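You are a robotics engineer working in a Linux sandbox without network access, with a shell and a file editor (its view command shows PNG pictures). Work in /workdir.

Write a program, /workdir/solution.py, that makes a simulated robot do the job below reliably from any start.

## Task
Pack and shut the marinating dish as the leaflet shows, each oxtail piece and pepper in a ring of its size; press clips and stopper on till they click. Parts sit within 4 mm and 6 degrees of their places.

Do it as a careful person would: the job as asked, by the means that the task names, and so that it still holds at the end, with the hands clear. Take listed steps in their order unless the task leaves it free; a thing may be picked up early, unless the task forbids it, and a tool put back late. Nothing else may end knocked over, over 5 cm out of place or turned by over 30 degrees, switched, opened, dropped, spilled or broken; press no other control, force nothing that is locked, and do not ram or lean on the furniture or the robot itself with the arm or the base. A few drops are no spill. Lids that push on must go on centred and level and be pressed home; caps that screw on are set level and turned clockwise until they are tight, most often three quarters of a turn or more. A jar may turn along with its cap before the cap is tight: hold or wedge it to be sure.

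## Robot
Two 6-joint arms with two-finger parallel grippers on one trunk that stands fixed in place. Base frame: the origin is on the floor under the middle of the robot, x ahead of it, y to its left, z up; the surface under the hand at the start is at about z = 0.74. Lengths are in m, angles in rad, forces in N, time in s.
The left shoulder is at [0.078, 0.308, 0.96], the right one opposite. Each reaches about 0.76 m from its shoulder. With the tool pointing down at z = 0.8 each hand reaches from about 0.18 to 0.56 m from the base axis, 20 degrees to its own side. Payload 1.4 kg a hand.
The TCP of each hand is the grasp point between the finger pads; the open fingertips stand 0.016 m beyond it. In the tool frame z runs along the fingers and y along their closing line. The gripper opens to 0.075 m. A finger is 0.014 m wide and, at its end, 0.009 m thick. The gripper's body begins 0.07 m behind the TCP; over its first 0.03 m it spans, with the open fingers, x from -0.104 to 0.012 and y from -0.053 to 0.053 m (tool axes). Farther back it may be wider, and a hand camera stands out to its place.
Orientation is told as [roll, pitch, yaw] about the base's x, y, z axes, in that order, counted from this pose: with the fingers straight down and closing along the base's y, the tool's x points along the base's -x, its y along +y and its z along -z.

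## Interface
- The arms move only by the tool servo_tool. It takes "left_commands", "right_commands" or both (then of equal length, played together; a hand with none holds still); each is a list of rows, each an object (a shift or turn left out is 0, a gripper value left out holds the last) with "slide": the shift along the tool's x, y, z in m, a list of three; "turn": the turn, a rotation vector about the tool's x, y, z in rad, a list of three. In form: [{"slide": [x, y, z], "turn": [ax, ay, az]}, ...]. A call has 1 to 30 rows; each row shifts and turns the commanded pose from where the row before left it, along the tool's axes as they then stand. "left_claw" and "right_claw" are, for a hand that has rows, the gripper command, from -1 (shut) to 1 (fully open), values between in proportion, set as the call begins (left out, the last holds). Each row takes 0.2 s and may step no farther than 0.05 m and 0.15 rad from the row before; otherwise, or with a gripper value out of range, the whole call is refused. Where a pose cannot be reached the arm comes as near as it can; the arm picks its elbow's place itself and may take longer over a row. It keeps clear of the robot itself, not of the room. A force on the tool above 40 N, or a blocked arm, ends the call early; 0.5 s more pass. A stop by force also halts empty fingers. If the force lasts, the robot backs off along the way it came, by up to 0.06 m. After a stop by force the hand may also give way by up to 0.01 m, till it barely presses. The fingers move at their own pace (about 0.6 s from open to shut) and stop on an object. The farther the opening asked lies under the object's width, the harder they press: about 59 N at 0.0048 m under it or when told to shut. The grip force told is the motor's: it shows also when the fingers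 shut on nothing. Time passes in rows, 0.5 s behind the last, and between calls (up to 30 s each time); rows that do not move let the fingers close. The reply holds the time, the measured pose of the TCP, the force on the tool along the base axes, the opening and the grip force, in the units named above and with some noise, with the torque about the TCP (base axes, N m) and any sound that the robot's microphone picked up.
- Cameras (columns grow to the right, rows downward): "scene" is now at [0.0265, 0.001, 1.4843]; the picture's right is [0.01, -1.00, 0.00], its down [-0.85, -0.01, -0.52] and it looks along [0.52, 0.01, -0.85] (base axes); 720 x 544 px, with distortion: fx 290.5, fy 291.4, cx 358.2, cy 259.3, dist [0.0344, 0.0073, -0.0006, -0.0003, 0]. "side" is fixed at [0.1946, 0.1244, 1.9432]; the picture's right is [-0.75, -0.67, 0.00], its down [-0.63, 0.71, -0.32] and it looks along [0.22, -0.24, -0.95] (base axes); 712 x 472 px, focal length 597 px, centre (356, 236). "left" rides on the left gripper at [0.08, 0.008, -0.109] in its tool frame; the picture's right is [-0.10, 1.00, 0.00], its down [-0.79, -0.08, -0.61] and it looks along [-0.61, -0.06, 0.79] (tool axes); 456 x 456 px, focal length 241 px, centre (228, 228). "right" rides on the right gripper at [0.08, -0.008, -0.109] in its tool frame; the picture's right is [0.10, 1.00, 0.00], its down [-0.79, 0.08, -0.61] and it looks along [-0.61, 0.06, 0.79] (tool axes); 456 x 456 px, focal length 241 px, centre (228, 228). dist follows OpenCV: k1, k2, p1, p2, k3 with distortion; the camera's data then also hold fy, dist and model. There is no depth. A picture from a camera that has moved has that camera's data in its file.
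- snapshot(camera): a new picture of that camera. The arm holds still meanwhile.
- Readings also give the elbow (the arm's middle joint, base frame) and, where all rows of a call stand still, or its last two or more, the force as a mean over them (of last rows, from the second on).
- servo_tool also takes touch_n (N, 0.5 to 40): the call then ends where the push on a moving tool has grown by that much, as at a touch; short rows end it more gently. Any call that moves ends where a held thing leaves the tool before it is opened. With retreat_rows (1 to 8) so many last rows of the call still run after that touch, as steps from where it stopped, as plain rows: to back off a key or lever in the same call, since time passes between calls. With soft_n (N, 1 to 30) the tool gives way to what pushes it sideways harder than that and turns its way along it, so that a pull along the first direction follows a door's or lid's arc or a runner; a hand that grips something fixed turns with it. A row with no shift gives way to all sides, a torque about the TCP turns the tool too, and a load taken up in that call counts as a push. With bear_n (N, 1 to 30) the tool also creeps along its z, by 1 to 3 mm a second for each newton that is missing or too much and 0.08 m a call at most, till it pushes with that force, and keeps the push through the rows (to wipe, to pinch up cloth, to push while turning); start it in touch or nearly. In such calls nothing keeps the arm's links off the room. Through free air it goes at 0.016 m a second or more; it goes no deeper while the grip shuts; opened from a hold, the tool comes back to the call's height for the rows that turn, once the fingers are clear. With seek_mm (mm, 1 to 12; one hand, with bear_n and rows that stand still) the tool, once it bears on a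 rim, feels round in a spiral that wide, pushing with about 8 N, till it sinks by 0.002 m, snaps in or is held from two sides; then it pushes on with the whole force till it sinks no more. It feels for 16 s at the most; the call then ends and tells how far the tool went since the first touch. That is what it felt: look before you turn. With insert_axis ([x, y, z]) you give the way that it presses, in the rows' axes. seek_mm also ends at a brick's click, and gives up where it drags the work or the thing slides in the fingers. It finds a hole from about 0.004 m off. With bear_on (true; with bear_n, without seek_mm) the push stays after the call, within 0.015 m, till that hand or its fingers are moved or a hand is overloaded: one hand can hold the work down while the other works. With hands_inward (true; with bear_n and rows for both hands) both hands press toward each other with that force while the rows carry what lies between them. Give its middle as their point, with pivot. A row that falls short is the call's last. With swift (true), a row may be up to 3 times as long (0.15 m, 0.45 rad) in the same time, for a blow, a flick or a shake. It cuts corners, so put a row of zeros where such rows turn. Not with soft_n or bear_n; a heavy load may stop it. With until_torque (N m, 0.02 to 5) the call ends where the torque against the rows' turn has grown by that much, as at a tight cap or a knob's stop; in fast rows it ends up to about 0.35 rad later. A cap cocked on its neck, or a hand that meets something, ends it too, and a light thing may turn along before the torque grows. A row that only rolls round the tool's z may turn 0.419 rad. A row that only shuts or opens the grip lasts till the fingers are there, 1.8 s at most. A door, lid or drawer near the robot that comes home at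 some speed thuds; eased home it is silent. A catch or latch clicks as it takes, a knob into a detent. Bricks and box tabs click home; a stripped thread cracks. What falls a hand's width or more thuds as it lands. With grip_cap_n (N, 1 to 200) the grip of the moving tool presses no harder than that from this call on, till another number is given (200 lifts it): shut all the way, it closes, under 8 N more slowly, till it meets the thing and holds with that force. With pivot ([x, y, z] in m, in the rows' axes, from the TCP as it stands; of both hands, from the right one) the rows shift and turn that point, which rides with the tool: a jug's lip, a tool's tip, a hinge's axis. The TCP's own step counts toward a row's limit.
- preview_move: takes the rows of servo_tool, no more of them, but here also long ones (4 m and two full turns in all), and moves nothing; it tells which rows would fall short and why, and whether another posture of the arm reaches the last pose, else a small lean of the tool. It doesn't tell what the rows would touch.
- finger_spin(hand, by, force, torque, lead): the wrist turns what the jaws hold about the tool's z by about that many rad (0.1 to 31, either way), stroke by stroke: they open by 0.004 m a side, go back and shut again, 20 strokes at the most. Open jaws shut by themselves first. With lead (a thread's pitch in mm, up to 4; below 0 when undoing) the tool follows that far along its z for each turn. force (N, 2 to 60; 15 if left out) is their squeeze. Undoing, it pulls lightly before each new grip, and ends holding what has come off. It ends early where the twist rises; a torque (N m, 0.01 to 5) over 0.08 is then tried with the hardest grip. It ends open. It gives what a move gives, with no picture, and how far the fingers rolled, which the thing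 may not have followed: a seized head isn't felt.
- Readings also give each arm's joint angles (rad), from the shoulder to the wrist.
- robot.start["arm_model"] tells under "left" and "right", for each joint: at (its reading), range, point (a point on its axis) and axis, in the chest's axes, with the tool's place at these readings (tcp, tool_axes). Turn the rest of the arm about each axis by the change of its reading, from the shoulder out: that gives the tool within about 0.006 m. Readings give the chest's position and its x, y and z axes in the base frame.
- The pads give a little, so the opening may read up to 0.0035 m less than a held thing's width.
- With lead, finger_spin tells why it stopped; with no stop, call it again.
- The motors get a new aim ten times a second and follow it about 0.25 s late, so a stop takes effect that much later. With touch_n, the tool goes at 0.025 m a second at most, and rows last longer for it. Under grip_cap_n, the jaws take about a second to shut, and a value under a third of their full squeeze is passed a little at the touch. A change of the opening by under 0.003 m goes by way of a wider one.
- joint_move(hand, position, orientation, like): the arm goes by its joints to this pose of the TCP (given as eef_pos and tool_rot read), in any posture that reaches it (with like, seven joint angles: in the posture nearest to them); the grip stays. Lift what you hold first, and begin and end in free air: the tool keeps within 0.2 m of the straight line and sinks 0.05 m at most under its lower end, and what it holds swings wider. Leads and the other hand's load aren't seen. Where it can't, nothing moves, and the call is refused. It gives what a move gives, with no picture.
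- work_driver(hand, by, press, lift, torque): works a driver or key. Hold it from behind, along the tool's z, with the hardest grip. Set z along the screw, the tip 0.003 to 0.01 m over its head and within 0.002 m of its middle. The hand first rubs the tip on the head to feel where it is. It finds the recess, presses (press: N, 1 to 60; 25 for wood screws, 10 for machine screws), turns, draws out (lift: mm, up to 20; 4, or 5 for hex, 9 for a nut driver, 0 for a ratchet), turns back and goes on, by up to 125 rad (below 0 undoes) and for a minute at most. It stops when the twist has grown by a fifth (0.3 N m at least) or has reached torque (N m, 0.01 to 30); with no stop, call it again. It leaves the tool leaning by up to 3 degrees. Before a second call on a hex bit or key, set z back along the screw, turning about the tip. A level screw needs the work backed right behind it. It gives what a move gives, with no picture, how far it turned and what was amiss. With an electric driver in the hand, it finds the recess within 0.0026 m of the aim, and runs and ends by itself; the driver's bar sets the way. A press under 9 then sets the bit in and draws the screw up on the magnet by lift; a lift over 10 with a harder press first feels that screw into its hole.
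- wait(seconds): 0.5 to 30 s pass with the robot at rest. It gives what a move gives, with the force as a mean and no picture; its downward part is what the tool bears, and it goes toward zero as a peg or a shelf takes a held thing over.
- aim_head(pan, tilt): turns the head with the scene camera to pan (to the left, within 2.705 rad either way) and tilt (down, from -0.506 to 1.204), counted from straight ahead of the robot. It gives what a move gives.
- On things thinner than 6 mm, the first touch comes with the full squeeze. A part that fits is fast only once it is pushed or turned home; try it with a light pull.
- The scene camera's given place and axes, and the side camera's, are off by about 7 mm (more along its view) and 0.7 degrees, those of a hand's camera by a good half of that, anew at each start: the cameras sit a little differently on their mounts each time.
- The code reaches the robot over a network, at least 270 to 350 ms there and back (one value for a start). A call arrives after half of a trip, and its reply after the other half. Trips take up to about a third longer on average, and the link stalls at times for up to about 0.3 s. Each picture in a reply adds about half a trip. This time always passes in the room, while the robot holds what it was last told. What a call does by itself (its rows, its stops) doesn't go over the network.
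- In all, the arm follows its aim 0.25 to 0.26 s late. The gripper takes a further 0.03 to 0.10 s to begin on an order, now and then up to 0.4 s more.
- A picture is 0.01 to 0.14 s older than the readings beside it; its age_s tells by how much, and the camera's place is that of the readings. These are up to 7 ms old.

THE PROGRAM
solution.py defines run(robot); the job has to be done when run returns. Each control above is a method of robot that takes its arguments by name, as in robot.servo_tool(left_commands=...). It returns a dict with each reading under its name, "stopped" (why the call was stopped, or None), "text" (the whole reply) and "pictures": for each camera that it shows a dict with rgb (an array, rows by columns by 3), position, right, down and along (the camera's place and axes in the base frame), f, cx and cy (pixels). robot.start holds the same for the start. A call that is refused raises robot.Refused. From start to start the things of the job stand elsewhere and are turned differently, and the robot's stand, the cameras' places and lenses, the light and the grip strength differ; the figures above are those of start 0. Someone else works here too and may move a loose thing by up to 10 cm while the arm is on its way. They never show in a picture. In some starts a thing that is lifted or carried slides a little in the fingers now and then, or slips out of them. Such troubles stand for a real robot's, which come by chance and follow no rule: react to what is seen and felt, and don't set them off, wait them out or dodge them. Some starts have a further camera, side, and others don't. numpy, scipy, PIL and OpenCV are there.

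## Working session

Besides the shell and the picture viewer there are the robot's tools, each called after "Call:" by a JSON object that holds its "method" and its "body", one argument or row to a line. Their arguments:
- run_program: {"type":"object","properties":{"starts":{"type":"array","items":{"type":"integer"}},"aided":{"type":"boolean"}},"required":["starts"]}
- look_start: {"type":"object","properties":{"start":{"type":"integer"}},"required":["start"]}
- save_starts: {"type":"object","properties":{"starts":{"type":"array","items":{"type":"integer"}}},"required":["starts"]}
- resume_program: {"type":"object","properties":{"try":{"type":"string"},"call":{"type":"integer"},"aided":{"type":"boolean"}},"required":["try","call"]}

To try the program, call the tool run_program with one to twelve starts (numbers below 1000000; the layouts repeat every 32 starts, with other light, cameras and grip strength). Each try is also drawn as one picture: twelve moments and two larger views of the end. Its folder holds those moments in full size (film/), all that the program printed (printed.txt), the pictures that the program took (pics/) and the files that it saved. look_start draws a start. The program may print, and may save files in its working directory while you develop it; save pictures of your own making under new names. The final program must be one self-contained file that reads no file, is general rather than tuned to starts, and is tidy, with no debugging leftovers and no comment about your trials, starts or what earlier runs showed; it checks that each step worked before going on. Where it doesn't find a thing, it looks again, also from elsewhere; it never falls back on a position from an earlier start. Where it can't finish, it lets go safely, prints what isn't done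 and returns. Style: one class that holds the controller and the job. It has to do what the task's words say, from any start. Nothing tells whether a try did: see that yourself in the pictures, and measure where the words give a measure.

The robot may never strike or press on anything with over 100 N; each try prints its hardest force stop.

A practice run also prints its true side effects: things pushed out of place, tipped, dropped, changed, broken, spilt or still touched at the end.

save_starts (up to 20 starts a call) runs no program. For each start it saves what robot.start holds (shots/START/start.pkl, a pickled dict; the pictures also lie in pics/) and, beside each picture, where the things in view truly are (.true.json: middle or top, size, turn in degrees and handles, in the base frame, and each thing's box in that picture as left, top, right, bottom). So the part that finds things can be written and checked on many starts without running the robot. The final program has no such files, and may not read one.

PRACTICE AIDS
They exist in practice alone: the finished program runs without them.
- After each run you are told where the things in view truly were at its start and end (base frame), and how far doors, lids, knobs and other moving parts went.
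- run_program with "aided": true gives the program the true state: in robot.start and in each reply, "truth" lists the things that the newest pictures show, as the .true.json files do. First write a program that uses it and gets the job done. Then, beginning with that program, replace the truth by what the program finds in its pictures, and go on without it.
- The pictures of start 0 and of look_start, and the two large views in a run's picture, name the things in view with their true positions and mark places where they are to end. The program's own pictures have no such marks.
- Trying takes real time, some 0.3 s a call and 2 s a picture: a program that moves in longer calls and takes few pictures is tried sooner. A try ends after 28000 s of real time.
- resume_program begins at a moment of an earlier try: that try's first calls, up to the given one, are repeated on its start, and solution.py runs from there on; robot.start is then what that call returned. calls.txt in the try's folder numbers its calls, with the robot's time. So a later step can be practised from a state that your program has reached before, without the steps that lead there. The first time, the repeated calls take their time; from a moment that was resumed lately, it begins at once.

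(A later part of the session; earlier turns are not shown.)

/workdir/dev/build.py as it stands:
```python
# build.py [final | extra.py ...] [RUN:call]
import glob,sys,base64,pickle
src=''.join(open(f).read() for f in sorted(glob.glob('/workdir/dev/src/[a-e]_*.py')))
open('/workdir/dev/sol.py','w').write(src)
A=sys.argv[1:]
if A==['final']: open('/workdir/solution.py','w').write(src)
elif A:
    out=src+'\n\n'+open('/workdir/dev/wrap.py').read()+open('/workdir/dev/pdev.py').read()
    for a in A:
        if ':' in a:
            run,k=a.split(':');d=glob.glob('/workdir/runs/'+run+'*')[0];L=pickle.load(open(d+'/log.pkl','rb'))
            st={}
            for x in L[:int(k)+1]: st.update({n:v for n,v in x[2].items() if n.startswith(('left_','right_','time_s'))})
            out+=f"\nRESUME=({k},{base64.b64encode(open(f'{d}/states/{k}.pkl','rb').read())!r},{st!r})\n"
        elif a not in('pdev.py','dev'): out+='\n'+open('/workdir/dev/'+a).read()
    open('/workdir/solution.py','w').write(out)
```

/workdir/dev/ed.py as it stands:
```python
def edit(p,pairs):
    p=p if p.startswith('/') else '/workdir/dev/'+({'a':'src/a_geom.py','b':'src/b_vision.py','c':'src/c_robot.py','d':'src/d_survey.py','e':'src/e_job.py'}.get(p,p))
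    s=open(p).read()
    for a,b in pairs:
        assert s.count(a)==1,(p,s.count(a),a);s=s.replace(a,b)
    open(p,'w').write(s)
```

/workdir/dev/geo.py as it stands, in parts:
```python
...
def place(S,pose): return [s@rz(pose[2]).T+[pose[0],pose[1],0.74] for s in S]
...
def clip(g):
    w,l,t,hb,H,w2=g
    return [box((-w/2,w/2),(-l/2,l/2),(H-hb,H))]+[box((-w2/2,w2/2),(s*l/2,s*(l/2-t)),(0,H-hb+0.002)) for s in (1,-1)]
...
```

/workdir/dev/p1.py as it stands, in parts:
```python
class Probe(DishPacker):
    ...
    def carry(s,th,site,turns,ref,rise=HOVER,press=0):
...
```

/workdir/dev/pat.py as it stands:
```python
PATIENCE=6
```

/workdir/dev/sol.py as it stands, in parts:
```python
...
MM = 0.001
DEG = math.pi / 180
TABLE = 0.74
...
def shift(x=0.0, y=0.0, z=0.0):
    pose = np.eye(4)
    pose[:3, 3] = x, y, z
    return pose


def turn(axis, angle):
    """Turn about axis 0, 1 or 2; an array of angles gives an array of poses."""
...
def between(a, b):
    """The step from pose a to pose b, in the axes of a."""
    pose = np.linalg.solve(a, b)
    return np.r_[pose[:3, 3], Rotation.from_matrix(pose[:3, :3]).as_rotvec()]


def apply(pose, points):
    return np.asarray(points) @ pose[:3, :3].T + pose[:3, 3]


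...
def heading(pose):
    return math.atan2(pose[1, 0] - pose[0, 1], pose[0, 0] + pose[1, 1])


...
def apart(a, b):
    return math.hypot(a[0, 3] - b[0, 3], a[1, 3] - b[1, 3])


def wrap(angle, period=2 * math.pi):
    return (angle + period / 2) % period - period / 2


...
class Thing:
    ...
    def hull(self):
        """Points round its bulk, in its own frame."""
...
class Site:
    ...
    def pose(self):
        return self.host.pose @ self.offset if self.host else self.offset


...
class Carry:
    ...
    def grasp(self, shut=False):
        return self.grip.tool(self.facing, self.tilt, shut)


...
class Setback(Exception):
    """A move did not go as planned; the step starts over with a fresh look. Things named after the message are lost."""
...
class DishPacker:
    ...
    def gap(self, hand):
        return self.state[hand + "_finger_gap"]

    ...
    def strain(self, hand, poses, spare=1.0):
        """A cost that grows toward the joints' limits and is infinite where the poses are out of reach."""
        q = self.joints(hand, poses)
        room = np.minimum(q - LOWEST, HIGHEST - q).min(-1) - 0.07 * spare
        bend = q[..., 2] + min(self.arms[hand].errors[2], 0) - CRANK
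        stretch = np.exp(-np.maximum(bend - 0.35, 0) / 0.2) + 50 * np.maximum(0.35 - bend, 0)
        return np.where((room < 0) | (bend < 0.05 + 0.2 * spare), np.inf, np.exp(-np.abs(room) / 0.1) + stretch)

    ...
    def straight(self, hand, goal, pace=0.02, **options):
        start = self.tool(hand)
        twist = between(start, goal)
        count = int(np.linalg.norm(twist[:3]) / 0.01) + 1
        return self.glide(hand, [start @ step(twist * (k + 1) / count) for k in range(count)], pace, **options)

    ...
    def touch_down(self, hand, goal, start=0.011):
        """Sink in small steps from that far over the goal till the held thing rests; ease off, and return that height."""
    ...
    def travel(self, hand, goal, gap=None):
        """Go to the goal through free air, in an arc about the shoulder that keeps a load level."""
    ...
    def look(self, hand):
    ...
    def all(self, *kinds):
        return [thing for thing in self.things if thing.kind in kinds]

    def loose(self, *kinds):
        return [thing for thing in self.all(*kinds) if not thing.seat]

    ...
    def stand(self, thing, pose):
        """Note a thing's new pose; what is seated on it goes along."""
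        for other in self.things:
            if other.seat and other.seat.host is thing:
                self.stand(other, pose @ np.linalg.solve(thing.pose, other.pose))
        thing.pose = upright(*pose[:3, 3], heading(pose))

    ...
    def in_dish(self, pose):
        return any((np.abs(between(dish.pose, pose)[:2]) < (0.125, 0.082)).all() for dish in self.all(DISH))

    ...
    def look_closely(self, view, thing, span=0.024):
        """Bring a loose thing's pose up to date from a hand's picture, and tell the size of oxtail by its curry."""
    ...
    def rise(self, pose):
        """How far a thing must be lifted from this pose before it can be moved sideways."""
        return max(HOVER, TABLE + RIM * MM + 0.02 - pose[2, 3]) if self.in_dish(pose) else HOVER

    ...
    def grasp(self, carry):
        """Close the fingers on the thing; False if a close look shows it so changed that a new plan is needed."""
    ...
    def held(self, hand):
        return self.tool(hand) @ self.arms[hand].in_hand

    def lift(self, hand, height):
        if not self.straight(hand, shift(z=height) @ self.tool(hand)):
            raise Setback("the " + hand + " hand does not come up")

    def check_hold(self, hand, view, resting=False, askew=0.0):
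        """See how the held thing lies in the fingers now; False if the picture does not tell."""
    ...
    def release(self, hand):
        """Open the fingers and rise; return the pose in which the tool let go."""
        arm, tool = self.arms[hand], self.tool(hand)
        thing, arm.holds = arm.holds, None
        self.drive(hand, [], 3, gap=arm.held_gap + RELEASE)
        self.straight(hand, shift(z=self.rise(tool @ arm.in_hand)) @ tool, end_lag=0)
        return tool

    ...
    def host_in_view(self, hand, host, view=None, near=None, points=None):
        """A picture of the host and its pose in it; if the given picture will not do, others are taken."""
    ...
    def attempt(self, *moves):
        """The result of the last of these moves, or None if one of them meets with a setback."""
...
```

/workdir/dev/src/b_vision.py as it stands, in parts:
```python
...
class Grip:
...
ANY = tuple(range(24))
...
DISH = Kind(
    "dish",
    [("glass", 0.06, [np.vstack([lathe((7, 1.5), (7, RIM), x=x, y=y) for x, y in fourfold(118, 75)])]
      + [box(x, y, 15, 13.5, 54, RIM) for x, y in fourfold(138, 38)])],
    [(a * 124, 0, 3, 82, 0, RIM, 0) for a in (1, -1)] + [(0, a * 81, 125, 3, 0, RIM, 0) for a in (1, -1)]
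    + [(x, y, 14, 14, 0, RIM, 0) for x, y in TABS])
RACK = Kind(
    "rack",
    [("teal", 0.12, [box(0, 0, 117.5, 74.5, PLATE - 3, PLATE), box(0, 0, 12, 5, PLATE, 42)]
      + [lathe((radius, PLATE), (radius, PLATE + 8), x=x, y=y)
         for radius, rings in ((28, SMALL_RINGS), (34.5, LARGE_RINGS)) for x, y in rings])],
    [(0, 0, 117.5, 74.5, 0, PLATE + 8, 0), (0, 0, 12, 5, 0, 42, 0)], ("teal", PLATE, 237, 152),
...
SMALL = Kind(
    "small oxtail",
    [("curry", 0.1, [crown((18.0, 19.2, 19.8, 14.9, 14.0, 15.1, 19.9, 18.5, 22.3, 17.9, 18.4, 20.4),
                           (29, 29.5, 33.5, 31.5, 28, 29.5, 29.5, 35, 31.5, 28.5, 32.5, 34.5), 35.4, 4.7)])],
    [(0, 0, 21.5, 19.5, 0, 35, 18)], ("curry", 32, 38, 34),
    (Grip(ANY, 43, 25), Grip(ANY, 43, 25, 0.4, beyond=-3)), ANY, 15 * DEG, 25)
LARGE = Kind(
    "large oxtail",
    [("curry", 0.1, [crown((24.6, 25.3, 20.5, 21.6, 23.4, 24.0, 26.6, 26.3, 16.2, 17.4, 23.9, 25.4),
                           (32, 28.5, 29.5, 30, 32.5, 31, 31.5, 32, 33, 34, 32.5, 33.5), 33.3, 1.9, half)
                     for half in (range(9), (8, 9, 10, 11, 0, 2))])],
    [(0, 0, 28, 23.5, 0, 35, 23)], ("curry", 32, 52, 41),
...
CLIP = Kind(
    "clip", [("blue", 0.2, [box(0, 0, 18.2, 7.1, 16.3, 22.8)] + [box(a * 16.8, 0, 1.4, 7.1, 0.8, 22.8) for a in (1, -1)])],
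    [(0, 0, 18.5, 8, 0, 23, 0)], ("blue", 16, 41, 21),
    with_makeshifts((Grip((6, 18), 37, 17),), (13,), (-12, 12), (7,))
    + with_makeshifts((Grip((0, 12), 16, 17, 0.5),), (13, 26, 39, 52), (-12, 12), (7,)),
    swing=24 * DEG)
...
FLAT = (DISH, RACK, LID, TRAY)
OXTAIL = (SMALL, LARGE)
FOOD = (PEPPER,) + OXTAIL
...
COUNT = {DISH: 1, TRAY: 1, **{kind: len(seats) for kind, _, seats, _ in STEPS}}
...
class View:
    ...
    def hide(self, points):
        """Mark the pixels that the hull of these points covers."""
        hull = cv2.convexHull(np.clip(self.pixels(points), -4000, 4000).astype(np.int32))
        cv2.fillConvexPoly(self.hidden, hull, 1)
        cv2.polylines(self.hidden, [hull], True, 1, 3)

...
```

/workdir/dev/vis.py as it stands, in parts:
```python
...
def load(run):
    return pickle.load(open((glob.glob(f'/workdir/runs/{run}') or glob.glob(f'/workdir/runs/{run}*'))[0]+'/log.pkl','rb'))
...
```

View /workdir/dev/img/m.png

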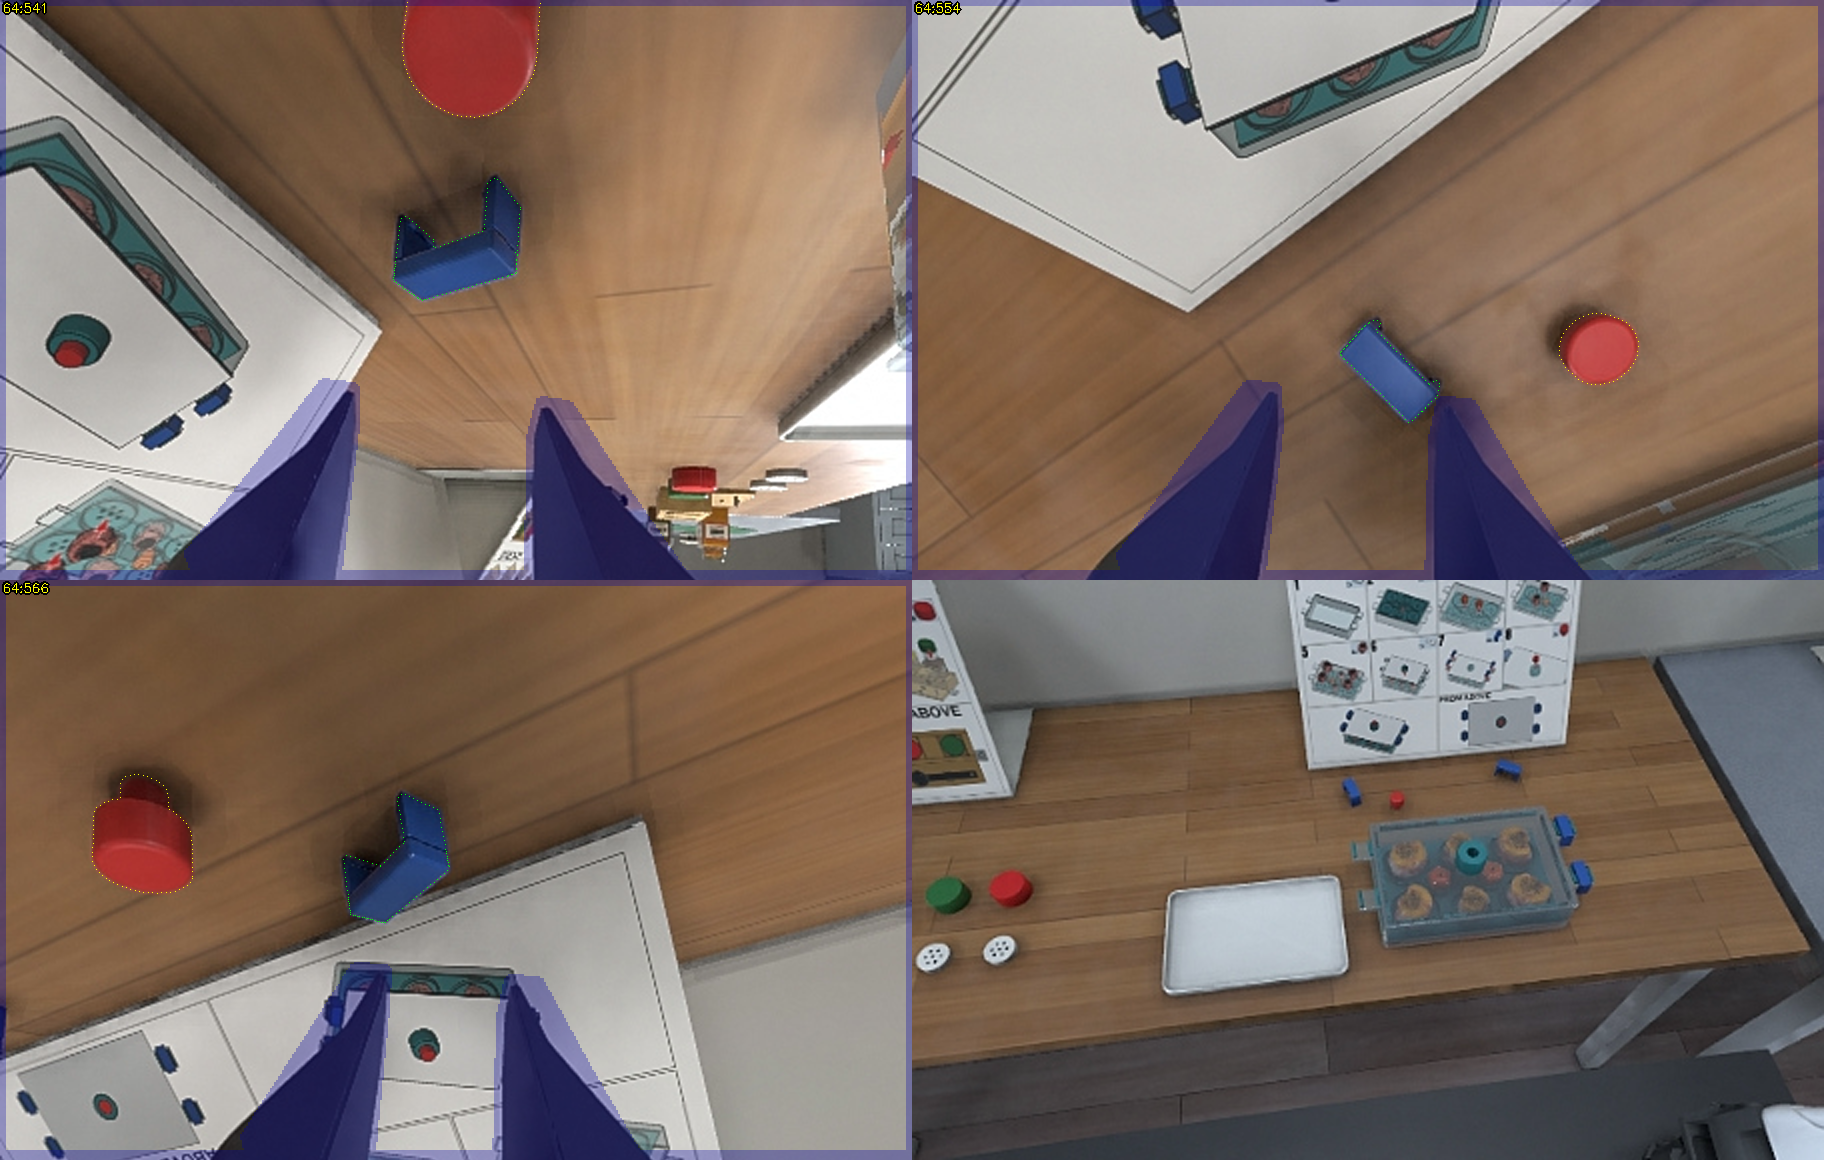

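```bash
cd /workdir/dev; python - <<'EOF'
import pickle
L=pickle.load(open('/workdir/runs/032_start64/log.pkl','rb'))
print([round(L[k][2]['right_finger_gap']*1e3,1) for k in (544,545,557,558)])
EOF
cat > /tmp/ed2.py <<'EOF'
from ed import edit
edit('b',[
('''    skew: float = 0.0       # a turn and a roll of the hand that the part follows as the jaws shut
    roll: float = 0.0
''','''    skew: float = 0.0       # a turn and a roll of the hand that the part follows as the jaws shut
    roll: float = 0.0
    locks: bool = False     # held by its corners, the part does not follow the turn
'''),
('''        askew = np.eye(4) if shut else turn(2, self.skew) @ turn(0, self.roll)
''','''        askew = turn(2, self.skew * self.locks) if shut else turn(2, self.skew) @ turn(0, self.roll)
'''),
('''def with_makeshifts(grips, skews, rolls=(), offsets=()):
    """These grips, and askew ones that serve to bring a part out of a tight or far place."""
    return grips + tuple(
        replace(grip, cost=grip.cost + 5 * abs(skew) / max(skews) + abs(roll) / 3 + beyond / 2, skew=skew * DEG, roll=roll * DEG,
                spare=8 + 0.45 * abs(skew) + 0.15 * abs(roll), beyond=beyond, plain=grip)
        for grip in grips for skew in (0, *skews, *np.negative(skews)) for roll in (0, *rolls) for beyond in (0, *offsets)
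        if (skew or roll or beyond) and not (roll and beyond))
''','''def with_makeshifts(grip, length, skews, rolls=(), offsets=()):
    """A grip on a block of that length, and askew ones that serve to bring the part out of a tight or far place."""
    return (grip,) + tuple(
        replace(grip, cost=grip.cost + 1 + 6 * (skew / max(skews)) ** 2 + abs(roll) / 3 + beyond / 2,
                spare=8 + grip.width * (math.cos(skew * DEG) - 1) + length * abs(math.sin(skew * DEG)) + 0.15 * abs(roll),
                skew=skew * DEG, roll=roll * DEG, locks=grip.width > length, beyond=beyond, plain=grip)
        for skew in (0, *skews, *np.negative(skews)) for roll in (0, *rolls) for beyond in (0, *offsets)
        if (skew or roll or beyond) and not (roll and beyond))
'''),
('''    with_makeshifts((Grip((0, 12), 10, 31), Grip((6, 18), 24, 31, 0.3)), (15, 30)) + (Grip((0, 12), 10, 37, 1.5),),
''','''    with_makeshifts(Grip((0, 12), 10, 31), 24, (15, 30)) + with_makeshifts(Grip((6, 18), 24, 31, 0.3), 10, (15, 30))
    + (Grip((0, 12), 10, 37, 1.5),),
'''),
('''    with_makeshifts((Grip((6, 18), 37, 17),), (13,), (-12, 12), (7,))
    + with_makeshifts((Grip((0, 12), 16, 17, 0.5),), (13, 26, 39, 52), (-12, 12), (7,)),
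''','''    with_makeshifts(Grip((6, 18), 37, 17), 16, (12, 24, 35), (-12, 12))
    + with_makeshifts(Grip((0, 12), 16, 17, 0.5), 37, (13, 26, 40), (-12, 12), (7,)),
'''),
])
edit('c',[('''    held_gap: float = 0.0
''','''    held_gap: float = 0.0
    askew: float = 0.0              # by how much it may still turn in the jaws
''')])
edit('d',[
('''                thing.kind, thing.pose, thing.size = LARGE if size > 0.041 else SMALL, pose, 0.0
''','''                small = size < 0.0395 and len(self.all(SMALL)) - len(self.loose(SMALL)) < COUNT[SMALL]
                thing.kind, thing.pose, thing.size = SMALL if small else LARGE, pose, 0.0
'''),
('''        for food in self.all(*FOOD) if thing.kind in (RACK, DISH)''','''        for rack in self.all(RACK) if thing.kind is DISH else ():
            if self.on_rim(rack) and not any(arm.holds is rack for arm in self.arms.values()):
                view.hide(apply(rack.pose, rack.hull() * 1.12))
        for food in self.all(*FOOD) if thing.kind in (RACK, DISH)'''),
('''    def covered(self):''','''    def on_rim(self, thing):
        return thing.kind is RACK and self.in_dish(thing.pose) and thing.pose[2, 3] > TABLE + 0.04

    def covered(self):'''),
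('''            elif thing is rack and self.in_dish(rack.pose) and rack.pose[2, 3] < TABLE + 0.04:''','''            elif thing is rack and self.in_dish(rack.pose) and not self.on_rim(rack):'''),
])
edit('e',[
('''        if thing.kind in FLAT and carry.site.host and not self.in_dish(thing.pose):
            self.host_in_view(hand, carry.site.host, near=carry.site.pose() @ turn(2, carry.spin) @ carry.grasp())
        kind, before = thing.kind, thing.pose
''','''        planned, on_rim = thing.pose, self.on_rim(thing)
        if thing.kind in FLAT and carry.site.host and (on_rim or not self.in_dish(planned)):
            view, _ = self.host_in_view(hand, carry.site.host, near=carry.site.pose() @ turn(2, carry.spin) @ carry.grasp())
            if on_rim and self.look_closely(view, thing, 0.036) is None:
                raise Setback("the rack is not where it was seen", thing)
        kind, before = thing.kind, thing.pose
'''),
('''        turned = wrap(heading(pose) - heading(before))
''','''        turned = wrap(heading(pose) - heading(planned))
'''),
('''        if not 0.6 * carry.grip.width < self.gap(hand) / MM < carry.grip.width + 6:''','''        if not 0.6 * carry.grip.width < self.gap(hand) / MM < carry.grip.width + carry.grip.spare - 2:'''),
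('''        arm.holds, arm.held_gap = thing, self.gap(hand)
''','''        arm.holds, arm.held_gap, arm.askew = thing, self.gap(hand), abs(carry.grip.skew)
'''),
('''    def check_hold(self, hand, view, resting=False, askew=0.0):''','''    def check_hold(self, hand, view, resting=False):'''),
('''        twist = max(twist, abs(askew) / 2)
''','''        twist = max(twist, arm.askew / 2)
'''),
('''21 if askew else 5''','''21 if arm.askew else 5'''),
('''        if carry.grip.skew:         # it need not have followed the jaws
            self.check_hold(hand, self.look(hand), askew=carry.grip.skew)
        goal = site @ turn(2, carry.spin) @ np.linalg.inv(arm.in_hand)
        if carry.thing.kind.turns == ANY or carry.grip.skew and not np.isfinite(self.strain(hand, goal, 0.6)):
            goal = site @ turn(2, carry.spin) @ carry.grasp(shut=True)
''','''        if arm.askew:
            self.check_hold(hand, self.look(hand))
        goal = site @ turn(2, carry.spin) @ np.linalg.inv(arm.in_hand)
        if kind.turns == ANY or arm.askew and (kind is CLIP or not np.isfinite(self.strain(hand, goal, 0.6))):
            goal = site @ turn(2, carry.spin) @ (carry.grip.plain or carry.grip).tool(carry.facing, carry.tilt)
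'''),
('''        hand, site, arm = carry.hand, carry.site.pose(), self.arms[carry.hand]
        self.lift(hand, self.rise(carry.thing.pose) + 0.005)''','''        hand, site, arm, kind = carry.hand, carry.site.pose(), self.arms[carry.hand], carry.thing.kind
        self.lift(hand, self.rise(carry.thing.pose) + 0.005)'''),
('''        if carry.thing.kind.turns == ANY:
            return shift(*(site - view.tool @ arm.in_hand)[:3, 3]) @ view.tool
''','''        if carry.thing.kind.turns == ANY or arm.askew and not carry.site.final:
            return shift(*(site - view.tool @ arm.in_hand)[:3, 3]) @ view.tool
'''),
('''    def let_go(self):
        """Free both hands: what is still held goes back to where it came from."""
''','''    def put_back(self, hand):
        """Set what the hand holds down where it came from."""
        thing, tool = self.arms[hand].holds, self.tool(hand)
        back = thing.pose @ np.linalg.inv(self.arms[hand].in_hand)
        if apart(tool, back) > 0.02 or np.linalg.norm(between(tool, back)[3:]) > 5 * DEG:
            self.straight(hand, shift(z=np.clip(0.87 - tool[2, 3], 0, 0.07)) @ tool, end_lag=0)
            self.travel(hand, shift(z=self.rise(thing.pose)) @ back)
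        return self.touch_down(hand, back)

    def let_go(self):
        """Free both hands: what is still held goes back, or else straight down till it rests."""
'''),
('''                back = thing.pose @ np.linalg.inv(arm.in_hand)
                if apart(self.tool(hand), back) > 0.02 and not thing.seat:
                    self.straight(hand, shift(z=np.clip(0.87 - self.tool(hand)[2, 3], 0, 0.07)) @ self.tool(hand), end_lag=0)
                    self.travel(hand, shift(z=self.rise(thing.pose)) @ back)
                if not thing.seat:
                    self.touch_down(hand, back)
                self.release(hand)
''','''                if not thing.seat and self.attempt(lambda: self.put_back(hand)) is None:
                    self.straight(hand, shift(z=TABLE - self.held(hand)[2, 3]) @ self.tool(hand), 0.007, touch_n=12)
                    self.stand(thing, self.held(hand))
                self.release(hand)
'''),
('''            raise Setback("a " + kind.name + " is not to be seen")
''','''            raise Setback("a " + kind.name + " is not to be seen", *self.loose(*OXTAIL))
'''),
])
EOF
PYTHONPATH=. python /tmp/ed2.py; python build.py; (timeout 560 python -u feas2.py 0 3 6 8 10 12 13 15 > f_a.txt 2>&1 &) ; timeout 560 python feas2.py 16 17 20 22 26 28 30 5 > f_b.txt 2>&1; sleep 15; cat f_a.txt f_b.txt | cut -d'|' -f1,2,7- | cut -c1-200
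```

```text
[56.0, 37.5, 49.3, 0.0]
0 |B0.41l>5/36 r0/0 |B0.43r>*13,12:8/-8 r2/0 r>13/48 r2/0 B0.48r>*-35,0:15/48 r2/0 r>*-13,0:6/16 r3/8 |B0.38r>5/23 r2/0 26s
3 |B0.43l>7/42 r0/0 |B0.39r>*-12,12:10/16 r2/0 B0.40r>*-13,0:8/30 r2/0 r>10/36 l2/0 r>8/30 l4/-15 |B0.45r>9/30 r2/0 26s
6 |l>5/36 r0/0 |r2/0 r>*35,-12:11/0 r2/0 r>4/0 r2/0 SLIDE r 2 [25.  0.] 0.0 r>3/0 r2/0 |r3/0 48s
8 |l>5/36 r0/0 |B0.48r3/8 r2/0 r>8/36 r2/0 B0.36r>4/8 r2/0 |r>11/48 r2/0 18s
10 |l>*-15,0:9/48 r0/0 |B0.40r5/16 B0.48r4/-15 r2/8 r2/0 |r3/0 9s
12 |r2/16 |r4/-8 r2/0 r2/0 FAIL clip [[0.17, -0.15]] |r2/0 30s
13 |B0.48l>3/30 r0/0 |r2/8 r2/0 r>*13,-12:8/0 r2/0 r>3/0 r2/0 |B0.37r3/0 13s
15 |l>4/30 r0/8 |B0.46l4/0 r3/8 B0.42r>*-13,0:12/23 r2/0 r>*0,12:14/-15 B0.45r7/23 |r>4/16 r2/0 18s
16 |B0.35l2/0 |B0.39r3/0 r2/0 r2/0 l>*26,0:6/-8 l2/0 |r2/0 14s
17 |l>5/36 r0/0 |B0.36r>*-13,0:7/23 r2/0 B0.33r>9/23 r3/8 r>*-12,0:9/-22 r2/0 r7/16 |l>8/36 r3/0 30s
20 |l2/16 |r3/8 r2/0 r>*-26,0:5/0 r2/0 l>*12,0:5/16 l2/0 |r3/0 15s
22 |l>7/42 r0/0 |r6/16 r2/0 B0.36r>*-12,12:10/-8 r2/0 r>6/23 r3/8 |r2/0 22s
26 |l3/23 |r4/16 r2/0 B0.45r>*13,0:4/0 r2/0 SLIDE r 2 [25.  0.] 0.0 r>*13,0:5/8 r2/0 |B0.45r3/0 61s
28 |l>6/42 r0/0 |r2/8 r2/8 B0.35r>*13,0:7/23 r2/0 r>*-12,0:5/-8 r2/0 |B0.44r3/0 12s
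30 |l2/16 |r4/0 r2/0 r2/0 r>*-13,0:4/0 l2/0 |r2/0 11s
5 |B0.41l1/8 |r5/16 r2/0 r2/0 r>*-40,0:10/0 r2/8 |B0.43r5/-15 10s
```

```bash
cd /workdir/dev; cat > /tmp/ed3.py <<'EOF'
from ed import edit
edit('e',[
('''        if carry.thing.kind.turns == ANY or arm.askew and not carry.site.final:
            return shift(*(site - view.tool @ arm.in_hand)[:3, 3]) @ view.tool
        return site @ turn(2, carry.spin) @ np.linalg.inv(arm.in_hand)
''','''        return self.placing(carry, site, view.tool)

    def placing(self, carry, site, tool):
        """The tool's pose that has the held thing on the site; where any heading will do, it is turned as the given pose."""
        arm, kind = self.arms[carry.hand], carry.thing.kind
        goal = site @ turn(2, carry.spin) @ np.linalg.inv(arm.in_hand)
        if kind.turns == ANY or arm.askew and (kind is CLIP or not np.isfinite(self.strain(carry.hand, goal, 0.6))):
            return shift(*(site - tool @ arm.in_hand)[:3, 3]) @ tool
        return goal
'''),
('''        hand, site, arm, kind = carry.hand, carry.site.pose(), self.arms[carry.hand], carry.thing.kind
''','''        hand, site, grip = carry.hand, carry.site.pose(), carry.grip.plain or carry.grip
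'''),
('''        if arm.askew:
            self.check_hold(hand, self.look(hand))
        goal = site @ turn(2, carry.spin) @ np.linalg.inv(arm.in_hand)
        if kind.turns == ANY or arm.askew and (kind is CLIP or not np.isfinite(self.strain(hand, goal, 0.6))):
            goal = site @ turn(2, carry.spin) @ (carry.grip.plain or carry.grip).tool(carry.facing, carry.tilt)
            goal = shift(*(site - goal @ arm.in_hand)[:3, 3]) @ goal
            carry.spin = heading(goal @ arm.in_hand) - heading(site)
''','''        if carry.grip.skew and carry.thing.kind is RACK:
            self.check_hold(hand, self.look(hand))
        goal = self.placing(carry, site, site @ turn(2, carry.spin) @ grip.tool(carry.facing, carry.tilt))
'''),
])
EOF
PYTHONPATH=. python /tmp/ed3.py; python build.py; python build.py pat.py
```

```text
(no output)
```

Call:
{"method": "run_program", "body": {
  "starts": [86,66,70,88,95],
  "aided": true
}}

```text
start 86: the program ran to its end; ended at 1931 s after 731 calls; force stops 0; side effects: none; picture: runs/033_start86/film.png
truly, at the start (base frame, m): marinating dish middle [0.455, -0.2, 0.77], turned -90.0 degrees; marinating rack middle [0.671, 0.19, 0.761], turned 116.0 degrees; large curried oxtail piece middle [0.454, 0.162, 0.761], turned -71.0 degrees; large curried oxtail piece middle [0.453, 0.086, 0.761], turned -4.0 degrees; large curried oxtail piece middle [0.427, 0.004, 0.761], turned -81.0 degrees; large curried oxtail piece middle [0.438, 0.279, 0.757], turned 161.0 degrees; small curried oxtail piece middle [0.382, 0.09, 0.761], turned -71.0 degrees; small curried oxtail piece middle [0.332, -0.155, 0.757], turned -176.0 degrees; scotch bonnet pepper middle [0.621, -0.063, 0.756], turned -177.0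 degrees; scotch bonnet pepper middle [0.608, -0.176, 0.756], turned -3.0 degrees; marinating lid middle [0.515, -0.52, 0.757], turned -4.0 degrees; lid clip middle [0.661, -0.311, 0.751], turned -107.0 degrees; lid clip middle [0.586, -0.327, 0.751], turned 34.0 degrees; lid clip middle [0.614, -0.254, 0.751], turned -173.0 degrees; lid clip middle [0.421, -0.403, 0.751], turned -86.0 degrees; vent stopper middle [0.479, -0.385, 0.752], turned 106.0 degrees
truly, at the end (base frame, m): marinating dish middle [0.455, -0.2, 0.77], turned -90.0 degrees; marinating rack middle [0.454, -0.2, 0.767], turned 90.0 degrees; large curried oxtail piece middle [0.492, -0.124, 0.77], turned -146.0 degrees; large curried oxtail piece middle [0.416, -0.277, 0.77], turned 114.0 degrees; large curried oxtail piece middle [0.492, -0.274, 0.77], turned -168.0 degrees; large curried oxtail piece middle [0.418, -0.124, 0.77], turned -102.0 degrees; small curried oxtail piece middle [0.496, -0.2, 0.77], turned -73.0 degrees; small curried oxtail piece middle [0.412, -0.2, 0.77], turned -118.0 degrees; scotch bonnet pepper middle [0.455, -0.236, 0.769], turned -112.0 degrees; scotch bonnet pepper middle [0.453, -0.165, 0.769], turned -90.0 degrees; marinating lid middle [0.455, -0.199, 0.81], turned 90.0 degrees; lid clip middle [0.417, -0.061, 0.799], turned 90.0 degrees; lid clip middle [0.417, -0.339, 0.799], turned 89.0 degrees; lid clip middle [0.493, -0.061, 0.799], turned -90.0 degrees; lid clip middle [0.493, -0.339, 0.799], turned -90.0 degrees; vent stopper middle [0.455, -0.199, 0.828], turned -54.0 degrees
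The dish is packed and shut.

start 66: the program ran to its end; ended at 1366 s after 530 calls; force stops 0; side effects: none; picture: runs/033_start66/film.png
truly, at the start (base frame, m): marinating dish middle [0.355, -0.15, 0.77], turned -90.0 degrees; marinating rack middle [0.5, 0.141, 0.761], turned -90.0 degrees; large curried oxtail piece middle [0.478, 0.339, 0.757], turned -71.0 degrees; large curried oxtail piece middle [0.344, 0.139, 0.761], turned -7.0 degrees; large curried oxtail piece middle [0.271, 0.069, 0.761], turned 60.0 degrees; large curried oxtail piece middle [0.392, 0.359, 0.757], turned 179.0 degrees; small curried oxtail piece middle [0.272, 0.146, 0.761], turned -74.0 degrees; small curried oxtail piece middle [0.339, 0.064, 0.761], turned -7.0 degrees; scotch bonnet pepper middle [0.561, -0.179, 0.756], turned 148.0 degrees; scotch bonnet pepper middle [0.564, -0.06, 0.756], turned 12.0 degrees; marinating lid middle [0.39, -0.519, 0.757], turned -17.0 degrees; lid clip middle [0.516, -0.363, 0.751], turned 4.0 degrees; lid clip middle [0.238, -0.129, 0.751], turned -100.0 degrees; lid clip middle [0.443, -0.349, 0.751], turned 141.0 degrees; lid clip middle [0.485, -0.057, 0.751], turned 123.0 degrees; vent stopper middle [0.534, -0.113, 0.752], turned 74.0 degrees
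truly, at the end (base frame, m): marinating dish middle [0.369, -0.16, 0.77], turned -91.0 degrees; marinating rack middle [0.368, -0.161, 0.767], turned -90.0 degrees; large curried oxtail piece middle [0.33, -0.085, 0.77], turned -123.0 degrees; large curried oxtail piece middle [0.405, -0.237, 0.77], turned -172.0 degrees; large curried oxtail piece middle [0.328, -0.237, 0.77], turned 122.0 degrees; large curried oxtail piece middle [0.406, -0.084, 0.77], turned -55.0 degrees; small curried oxtail piece middle [0.413, -0.161, 0.77], turned -63.0 degrees; small curried oxtail piece middle [0.323, -0.162, 0.77], turned 34.0 degrees; scotch bonnet pepper middle [0.366, -0.124, 0.769], turned 140.0 degrees; scotch bonnet pepper middle [0.367, -0.196, 0.769], turned -45.0 degrees; marinating lid middle [0.369, -0.161, 0.81], turned -91.0 degrees; lid clip middle [0.406, -0.3, 0.799], turned -90.0 degrees; lid clip middle [0.332, -0.021, 0.799], turned -90.0 degrees; lid clip middle [0.408, -0.022, 0.799], turned -91.0 degrees; lid clip middle [0.33, -0.299, 0.799], turned 89.0 degrees; vent stopper middle [0.369, -0.161, 0.828], turned -101.0 degrees
Setback: the left hand met something on its way down
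The dish is packed and shut.

start 70: the program ran to its end; ended at 1514 s after 608 calls; force stops 0; side effects: none; picture: runs/033_start70/film.png
truly, at the start (base frame, m): marinating dish middle [0.355, -0.25, 0.77], turned -90.0 degrees; marinating rack middle [0.497, 0.153, 0.761], turned 92.0 degrees; large curried oxtail piece middle [0.362, 0.137, 0.761], turned 27.0 degrees; large curried oxtail piece middle [0.256, 0.194, 0.757], turned 107.0 degrees; large curried oxtail piece middle [0.286, -0.025, 0.761], turned 64.0 degrees; large curried oxtail piece middle [0.475, -0.028, 0.757], turned -128.0 degrees; small curried oxtail piece middle [0.282, 0.051, 0.761], turned -70.0 degrees; small curried oxtail piece middle [0.354, -0.026, 0.761], turned -3.0 degrees; scotch bonnet pepper middle [0.561, -0.039, 0.756], turned 34.0 degrees; scotch bonnet pepper middle [0.512, -0.099, 0.756], turned 124.0 degrees; marinating lid middle [0.404, -0.621, 0.757], turned 50.0 degrees; lid clip middle [0.496, -0.199, 0.751], turned 0.0 degrees; lid clip middle [0.228, -0.164, 0.751], turned 50.0 degrees; lid clip middle [0.561, -0.406, 0.751], turned -166.0 degrees; lid clip middle [0.251, -0.273, 0.751], turned 3.0 degrees; vent stopper middle [0.556, -0.228, 0.752], turned -165.0 degrees
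truly, at the end (base frame, m): marinating dish middle [0.377, -0.25, 0.77], turned -90.0 degrees; marinating rack middle [0.377, -0.249, 0.767], turned 89.0 degrees; large curried oxtail piece middle [0.337, -0.327, 0.77], turned 119.0 degrees; large curried oxtail piece middle [0.337, -0.174, 0.77], turned 125.0 degrees; large curried oxtail piece middle [0.415, -0.173, 0.77], turned -175.0 degrees; large curried oxtail piece middle [0.415, -0.326, 0.77], turned 10.0 degrees; small curried oxtail piece middle [0.422, -0.25, 0.77], turned -68.0 degrees; small curried oxtail piece middle [0.333, -0.249, 0.77], turned 31.0 degrees; scotch bonnet pepper middle [0.377, -0.214, 0.769], turned 37.0 degrees; scotch bonnet pepper middle [0.376, -0.283, 0.769], turned -88.0 degrees; marinating lid middle [0.377, -0.25, 0.81], turned -90.0 degrees; lid clip middle [0.414, -0.389, 0.799], turned -90.0 degrees; lid clip middle [0.338, -0.388, 0.799], turned -90.0 degrees; lid clip middle [0.34, -0.11, 0.799], turned -90.0 degrees; lid clip middle [0.416, -0.111, 0.799], turned -91.0 degrees; vent stopper middle [0.377, -0.25, 0.828], turned -143.0 degrees
The dish is packed and shut.

start 88: the program ran to its end; ended at 1805 s after 697 calls; force stops 0; side effects: none; picture: runs/033_start88/film.png
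truly, at the start (base frame, m): marinating dish middle [0.344, -0.094, 0.77], turned -86.0 degrees; marinating rack middle [0.599, 0.231, 0.761], turned -147.0 degrees; large curried oxtail piece middle [0.37, 0.209, 0.761], turned 176.0 degrees; large curried oxtail piece middle [0.357, 0.381, 0.757], turned 42.0 degrees; large curried oxtail piece middle [0.286, 0.125, 0.761], turned 64.0 degrees; large curried oxtail piece middle [0.286, 0.275, 0.761], turned 131.0 degrees; small curried oxtail piece middle [0.282, 0.201, 0.761], turned -70.0 degrees; small curried oxtail piece middle [0.354, 0.124, 0.761], turned -3.0 degrees; scotch bonnet pepper middle [0.51, -0.047, 0.756], turned 72.0 degrees; scotch bonnet pepper middle [0.501, -0.17, 0.756], turned -57.0 degrees; marinating lid middle [0.406, -0.38, 0.757], turned 179.0 degrees; lid clip middle [0.515, -0.223, 0.751], turned 79.0 degrees; lid clip middle [0.488, 0.044, 0.751], turned 31.0 degrees; lid clip middle [0.22, 0.008, 0.751], turned 158.0 degrees; lid clip middle [0.562, -0.17, 0.751], turned 16.0 degrees; vent stopper middle [0.541, -0.107, 0.752], turned -102.0 degrees
truly, at the end (base frame, m): marinating dish middle [0.379, -0.087, 0.77], turned -87.0 degrees; marinating rack middle [0.38, -0.088, 0.767], turned 93.0 degrees; large curried oxtail piece middle [0.337, -0.015, 0.77], turned -139.0 degrees; large curried oxtail piece middle [0.343, -0.166, 0.77], turned -39.0 degrees; large curried oxtail piece middle [0.419, -0.162, 0.77], turned 81.0 degrees; large curried oxtail piece middle [0.413, -0.011, 0.77], turned -62.0 degrees; small curried oxtail piece middle [0.335, -0.09, 0.77], turned -70.0 degrees; small curried oxtail piece middle [0.425, -0.085, 0.77], turned -61.0 degrees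; scotch bonnet pepper middle [0.379, -0.052, 0.769], turned -95.0 degrees; scotch bonnet pepper middle [0.38, -0.123, 0.769], turned -39.0 degrees; marinating lid middle [0.379, -0.087, 0.81], turned 93.0 degrees; lid clip middle [0.423, -0.225, 0.799], turned 93.0 degrees; lid clip middle [0.335, 0.05, 0.799], turned -87.0 degrees; lid clip middle [0.347, -0.228, 0.799], turned -87.0 degrees; lid clip middle [0.411, 0.053, 0.799], turned 93.0 degrees; vent stopper middle [0.379, -0.087, 0.828], turned 93.0 degrees
Setback: the lid is not where it was put
The dish is packed and shut.

start 95: the program ran to its end; ended at 1427 s after 577 calls; force stops 0; side effects: none; picture: runs/033_start95/film.png
truly, at the start (base frame, m): marinating dish middle [0.405, -0.2, 0.77], turned -90.0 degrees; marinating rack middle [0.625, 0.165, 0.761], turned 99.0 degrees; large curried oxtail piece middle [0.474, 0.265, 0.757], turned -141.0 degrees; large curried oxtail piece middle [0.402, 0.087, 0.761], turned -3.0 degrees; large curried oxtail piece middle [0.334, 0.012, 0.761], turned 64.0 degrees; large curried oxtail piece middle [0.328, 0.317, 0.757], turned 50.0 degrees; small curried oxtail piece middle [0.33, 0.088, 0.761], turned -70.0 degrees; small curried oxtail piece middle [0.402, 0.011, 0.761], turned -3.0 degrees; scotch bonnet pepper middle [0.528, -0.196, 0.756], turned 123.0 degrees; scotch bonnet pepper middle [0.595, -0.139, 0.756], turned -2.0 degrees; marinating lid middle [0.447, -0.485, 0.757], turned -179.0 degrees; lid clip middle [0.541, -0.133, 0.751], turned -13.0 degrees; lid clip middle [0.531, -0.246, 0.751], turned -91.0 degrees; lid clip middle [0.539, -0.281, 0.751], turned 91.0 degrees; lid clip middle [0.601, -0.337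, 0.751], turned 8.0 degrees; vent stopper middle [0.538, -0.344, 0.752], turned 15.0 degrees
truly, at the end (base frame, m): marinating dish middle [0.405, -0.2, 0.77], turned -90.0 degrees; marinating rack middle [0.408, -0.199, 0.767], turned 90.0 degrees; large curried oxtail piece middle [0.444, -0.123, 0.77], turned 108.0 degrees; large curried oxtail piece middle [0.444, -0.274, 0.77], turned -162.0 degrees; large curried oxtail piece middle [0.37, -0.275, 0.77], turned -42.0 degrees; large curried oxtail piece middle [0.369, -0.124, 0.77], turned -103.0 degrees; small curried oxtail piece middle [0.453, -0.2, 0.77], turned -66.0 degrees; small curried oxtail piece middle [0.363, -0.201, 0.77], turned 52.0 degrees; scotch bonnet pepper middle [0.409, -0.237, 0.769], turned 88.0 degrees; scotch bonnet pepper middle [0.408, -0.164, 0.769], turned 12.0 degrees; marinating lid middle [0.405, -0.2, 0.81], turned 90.0 degrees; lid clip middle [0.443, -0.339, 0.799], turned -90.0 degrees; lid clip middle [0.367, -0.061, 0.799], turned 90.0 degrees; lid clip middle [0.367, -0.339, 0.799], turned 90.0 degrees; lid clip middle [0.443, -0.061, 0.799], turned -90.0 degrees; vent stopper middle [0.405, -0.2, 0.828], turned -143.0 degrees
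The dish is packed and shut.
```

```bash
cd /workdir/dev; ls /workdir/runs/033_start95; tail -3 /workdir/runs/033_start95/printed.txt | cut -c1-200; for r in 86 66 70 88 95; do grep INSPECTED /workdir/runs/033_start$r/notes.txt | tail -1 | cut -c1-200; done; grep "INSPECTED\|CORRECT\|CONFIRM rack\|sits rack" /workdir/runs/033_start95/notes.txt | cut -c1-170; grep -B6 -A3 "SETBACK" /workdir/runs/033_start66/notes.txt | grep -v survey | cut -c1-170;  grep -B14 -A12 "SETBACK" /workdir/runs/033_start88/notes.txt | grep -v survey | cut -c1-170
```

```text
calls.txt
film
film.png
log.pkl
notes.txt
pics
printed.txt
solution.py
states
The dish is packed and shut.
513 1416s  INSPECTED True est [0.5 1.4 0.3] rack[-0.0 -1.0 0.0] la0.0/1.0 la1.0/1.4 la2.0/2.2 la2.0/1.0 sm2.0/3.0 sm2.0/1.0 sc1.0/0.0 sc1.4/2.2
325 840s  INSPECTED True est [-0.5 0.5 0.3] rack[-0.0 0.0 0.0] la1.0/1.0 la1.0/1.0 la2.2/2.2 la1.0/1.0 sm1.0/1.0 sm2.2/2.2 sc3.2/3.2 sc1.0/1.0
359 891s  INSPECTED True est [0.3 -0.5 -0.3] rack[0.0 1.0 0.0] la2.2/2.0 la1.4/1.0 la1.0/1.4 la1.0/2.0 sm0.0/1.0 sm0.0/1.0 sc0.0/1.0 sc2.2/2.0
351 924s  INSPECTED True est [-0.4 -1.2 0.2] rack[0.1 1.0 0.0] la1.2/1.7 la1.5/0.7 la0.3/0.8 la1.5/2.0 sm0.1/0.9 sm1.1/2.1 sc1.5/2.5 sc1.0/1.0
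389 995s  INSPECTED True est [1.1 -1.7 0.1] rack[-1.0 3.0 0.0] la2.0/1.4 la2.2/2.2 la0.0/3.2 la1.4/2.0 sm1.4/4.0 sm2.2/2.2 sc2.2/4.1 sc1.0/3.0
40 116s  CONFIRM rack False TRUE[2.0 3.5 33.0 1.0] tilt 2 EST[0.0 0.0 0.0]
94 255s   sits rack False [1.4 -2.5 2.2 -0.1 -0.2 -0.3]
94 255s  CORRECT rack TRUE[2.0 -3.0 0.0 -0.0] tilt 0 EST[1.4 -2.5 0.0]
109 291s   sits rack True [0.4 -1.2 2.0 -0.1 -0.2 -0.3]
109 291s  CONFIRM rack True TRUE[1.0 -2.0 0.0 -0.0] tilt 0 EST[0.4 -1.2 0.0]
135 353s  INSPECTED True est [0.3 -1.6 0.0] rack[0.0 2.0 0.0] sc2.2/4.1
161 413s  INSPECTED True est [0.9 -1.7 0.0] rack[-1.0 3.0 0.0] sc2.2/4.1 sc1.0/3.0
193 488s  INSPECTED True est [0.8 -2.0 -0.1] rack[-1.0 3.0 0.0] sm1.4/4.0 sc2.2/4.1 sc1.0/3.0
220 550s  INSPECTED True est [0.8 -1.9 -0.0] rack[-1.0 3.0 0.0] sm1.4/4.0 sm2.2/2.2 sc2.2/4.1 sc1.0/3.0
248 624s  INSPECTED True est [0.8 -2.0 -0.1] rack[-1.0 3.0 0.0] la2.2/2.2 sm1.4/4.0 sm2.2/2.2 sc2.2/4.1 sc1.0/3.0
278 698s  INSPECTED True est [0.8 -2.8 0.1] rack[-1.0 3.0 0.0] la2.2/2.2 la0.0/3.2 sm1.4/4.0 sm2.2/2.2 sc2.2/4.1 sc1.0/3.0
333 847s  INSPECTED True est [1.0 -2.2 -0.1] rack[-1.0 3.0 0.0] la2.0/1.4 la2.2/2.2 la0.0/3.2 sm1.4/4.0 sm2.2/2.2 sc2.2/4.1 sc1.0/3.0
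389 995s  INSPECTED True est [1.1 -1.7 0.1] rack[-1.0 3.0 0.0] la2.0/1.4 la2.2/2.2 la0.0/3.2 la1.4/2.0 sm1.4/4.0 sm2.2/2.2 sc2.2/4.1 sc1.0/3.0
453 1162s  take False gap 44.8
453 1162s PLAN clip [244.0 -122.0 740.0] left seat [338.8 -12.4 786.0] cost 5.6 w37 face 90 tilt 0 spin 0   cpu 0.3
457 1178s    locate clip  sup 0.93 c0.67 seen 0.99 h0 moved [1.2 0.9 0.0 0.0 -0.0 0.8] err[4.6 6.4 0.0 0.6]
457 1178s    locate dish NONE sup 0.44 c0.56 seen 0.47 h0 moved [-3.7 -0.6 -1.9 -0.6 1.2 -0.5] err[7.3 4.0 -1.9 -0.3]
458 1182s   lower [36.0] at [-0.2 3.4 38.4] F[0.6 0.7 -0.9] M[0.0 0.1] lag[-1.3 -1.0 -2.7]
459 1183s   !!   left hand out of reach, approached as far as the arm can: row 2 (row 2: the arm would meet the robot's body; short by 0.005 m and 0.0 rad)
459 1183s SETBACK the left hand met something on its way down
464 1195s PLAN clip [242.6 -122.6 740.0] right seat [338.8 -12.4 786.0] cost 5.1 w37 face 270 tilt 8 spin 0   cpu 0.3
467 1205s    locate clip  sup 0.92 c0.72 seen 0.99 h0 moved [-0.7 -1.5 -0.2 0.0 -0.0 -0.6] err[5.5 7.7 -0.2 -0.1]
400 1037s   lower [-4.0] at [4.4 3.3 6.7] F[0.1 -0.4 3.3] M[1.5 -1.0] lag[-5.5 -0.2 -6.1]
402 1040s   lower [32.0 20.0] at [-1.6 -1.0 21.1] F[-0.9 0.5 -2.4] M[0.6 -0.2] lag[-0.7 4.4 5.8]
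403 1043s   lower [-4.0] at [4.2 3.3 6.4] F[-1.8 -0.8 4.4] M[-0.4 -0.8] lag[-2.9 -0.5 -5.2]
405 1049s   push (3, 5) at [7.0 3.6 8.1] [-1.7 -0.8 -0.1] F[1.4 0.5 -2.3] M[0.1 0.4] lag[-1.4 3.5 5.3]
406 1051s   lower [-4.0] at [6.5 3.6 6.9] F[-0.6 0.5 3.5] M[-1.9 -0.4] lag[-7.7 0.0 -6.3]
408 1055s   lower [32.0 20.0] at [-0.6 -2.1 20.6] F[1.0 0.6 -1.3] M[-0.2 -0.1] lag[-1.0 4.5 5.5]
409 1057s   lower [-4.0] at [3.8 1.6 7.7] F[-0.2 0.0 3.0] M[-0.6 -2.8] lag[-4.1 2.8 -6.7]
411 1063s   push (3, 5) at [4.5 4.3 8.0] [-1.7 -0.4 -0.3] F[0.6 0.8 -1.8] M[0.4 -0.1] lag[-1.3 3.3 4.9]
412 1065s   lower [-4.0] at [5.3 2.5 6.6] F[-1.7 -1.1 3.4] M[-0.2 -2.8] lag[-5.3 -0.4 -6.3]
414 1071s   push (3, 2) at [6.4 3.0 8.1] [-1.7 -0.4 -0.1] F[0.1 0.0 -1.1] M[0.0 -0.2] lag[-1.7 4.0 4.7]
415 1074s   lead [335.5 -93.0 828.8] F[0.1 -0.1 8.2] M[1.9 -1.5] lag[-16.2 -13.3 -18.4]
416 1075s   push (12,) at [6.7 2.2 7.7] [-1.7 -0.5 -0.1] F[0.3 -0.2 -1.8] M[0.2 0.1] lag[-1.8 3.8 3.3]
420 1082s    locate dish  sup 0.66 c0.64 seen 1.00 h0 moved [1.4 -2.0 -1.7 0.2 0.0 0.2] err[-14.3 0.2 -1.7 0.1]
420 1082s    locate lid NONE sup 0.35 c0.32 seen 1.00 h0 moved [-1.9 -1.7 -1.1 -2.0 -5.4 1.4] err[-22.3 -5.6 -10.8 -6.5]
420 1082s SETBACK the lid is not where it was put
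420 1082s  CONFIRM lid False TRUE[3.3 -10.3 8.0 8.0] tilt 0 EST[-1.4 2.0 0.0]
422 1088s PLAN lid [340.9 -90.4 796.0] right seat [329.7 -93.8 792.0] cost 0.1 w40 face 195 tilt 0 spin 180   cpu 0.1
425 1100s    locate lid  sup 0.88 c0.78 seen 0.44 h0 moved [0.3 -4.5 2.2 -0.1 0.3 0.0] err[-17.4 -1.6 -1.8 0.1]
426 1103s   lower [36.0] at [0.4 1.0 36.3] F[0.0 -0.5 1.0] M[-0.2 0.7] lag[-2.2 2.5 -0.3]
428 1107s   lower [13.0 0.0] at [1.2 -1.7 -0.4] F[-2.8 -1.4 0.0] M[0.2 -0.3] lag[-3.0 3.0 -2.0]
429 1109s  take True gap 38.8
432 1112s    hold sup 0.66 c0.70 seen 0.37 h0 gap 38.8 moved [0.5 -0.2 0.7 -0.8 1.3 0.9] err[-17.1 -2.5 1.8 0.2]
432 1112s    locate dish  sup 0.66 c0.68 seen 0.64 h0 moved [-1.6 2.3 -1.0 0.2 0.0 0.2] err[-16.5 -1.6 -1.0 0.3]
432 1112s   aim: tool off [3.8 -0.6 -44.6 -1.1 -1.4 -0.9] world [1.1 -2.4 44.7] TRUE[1.1 0.9 42.0 1.0] tilt 1 EST[1.9 0.3 43.8]
434 1118s   lower [32.0 20.0] at [0.2 0.7 19.5] F[-0.2 -1.3 -0.8] M[-0.1 0.3] lag[-0.3 1.8 2.7]
435 1120s   lower [-4.0] at [1.0 -0.8 1.6] F[-0.1 -0.4 0.6] M[1.4 1.9] lag[0.4 0.8 -3.1]
```

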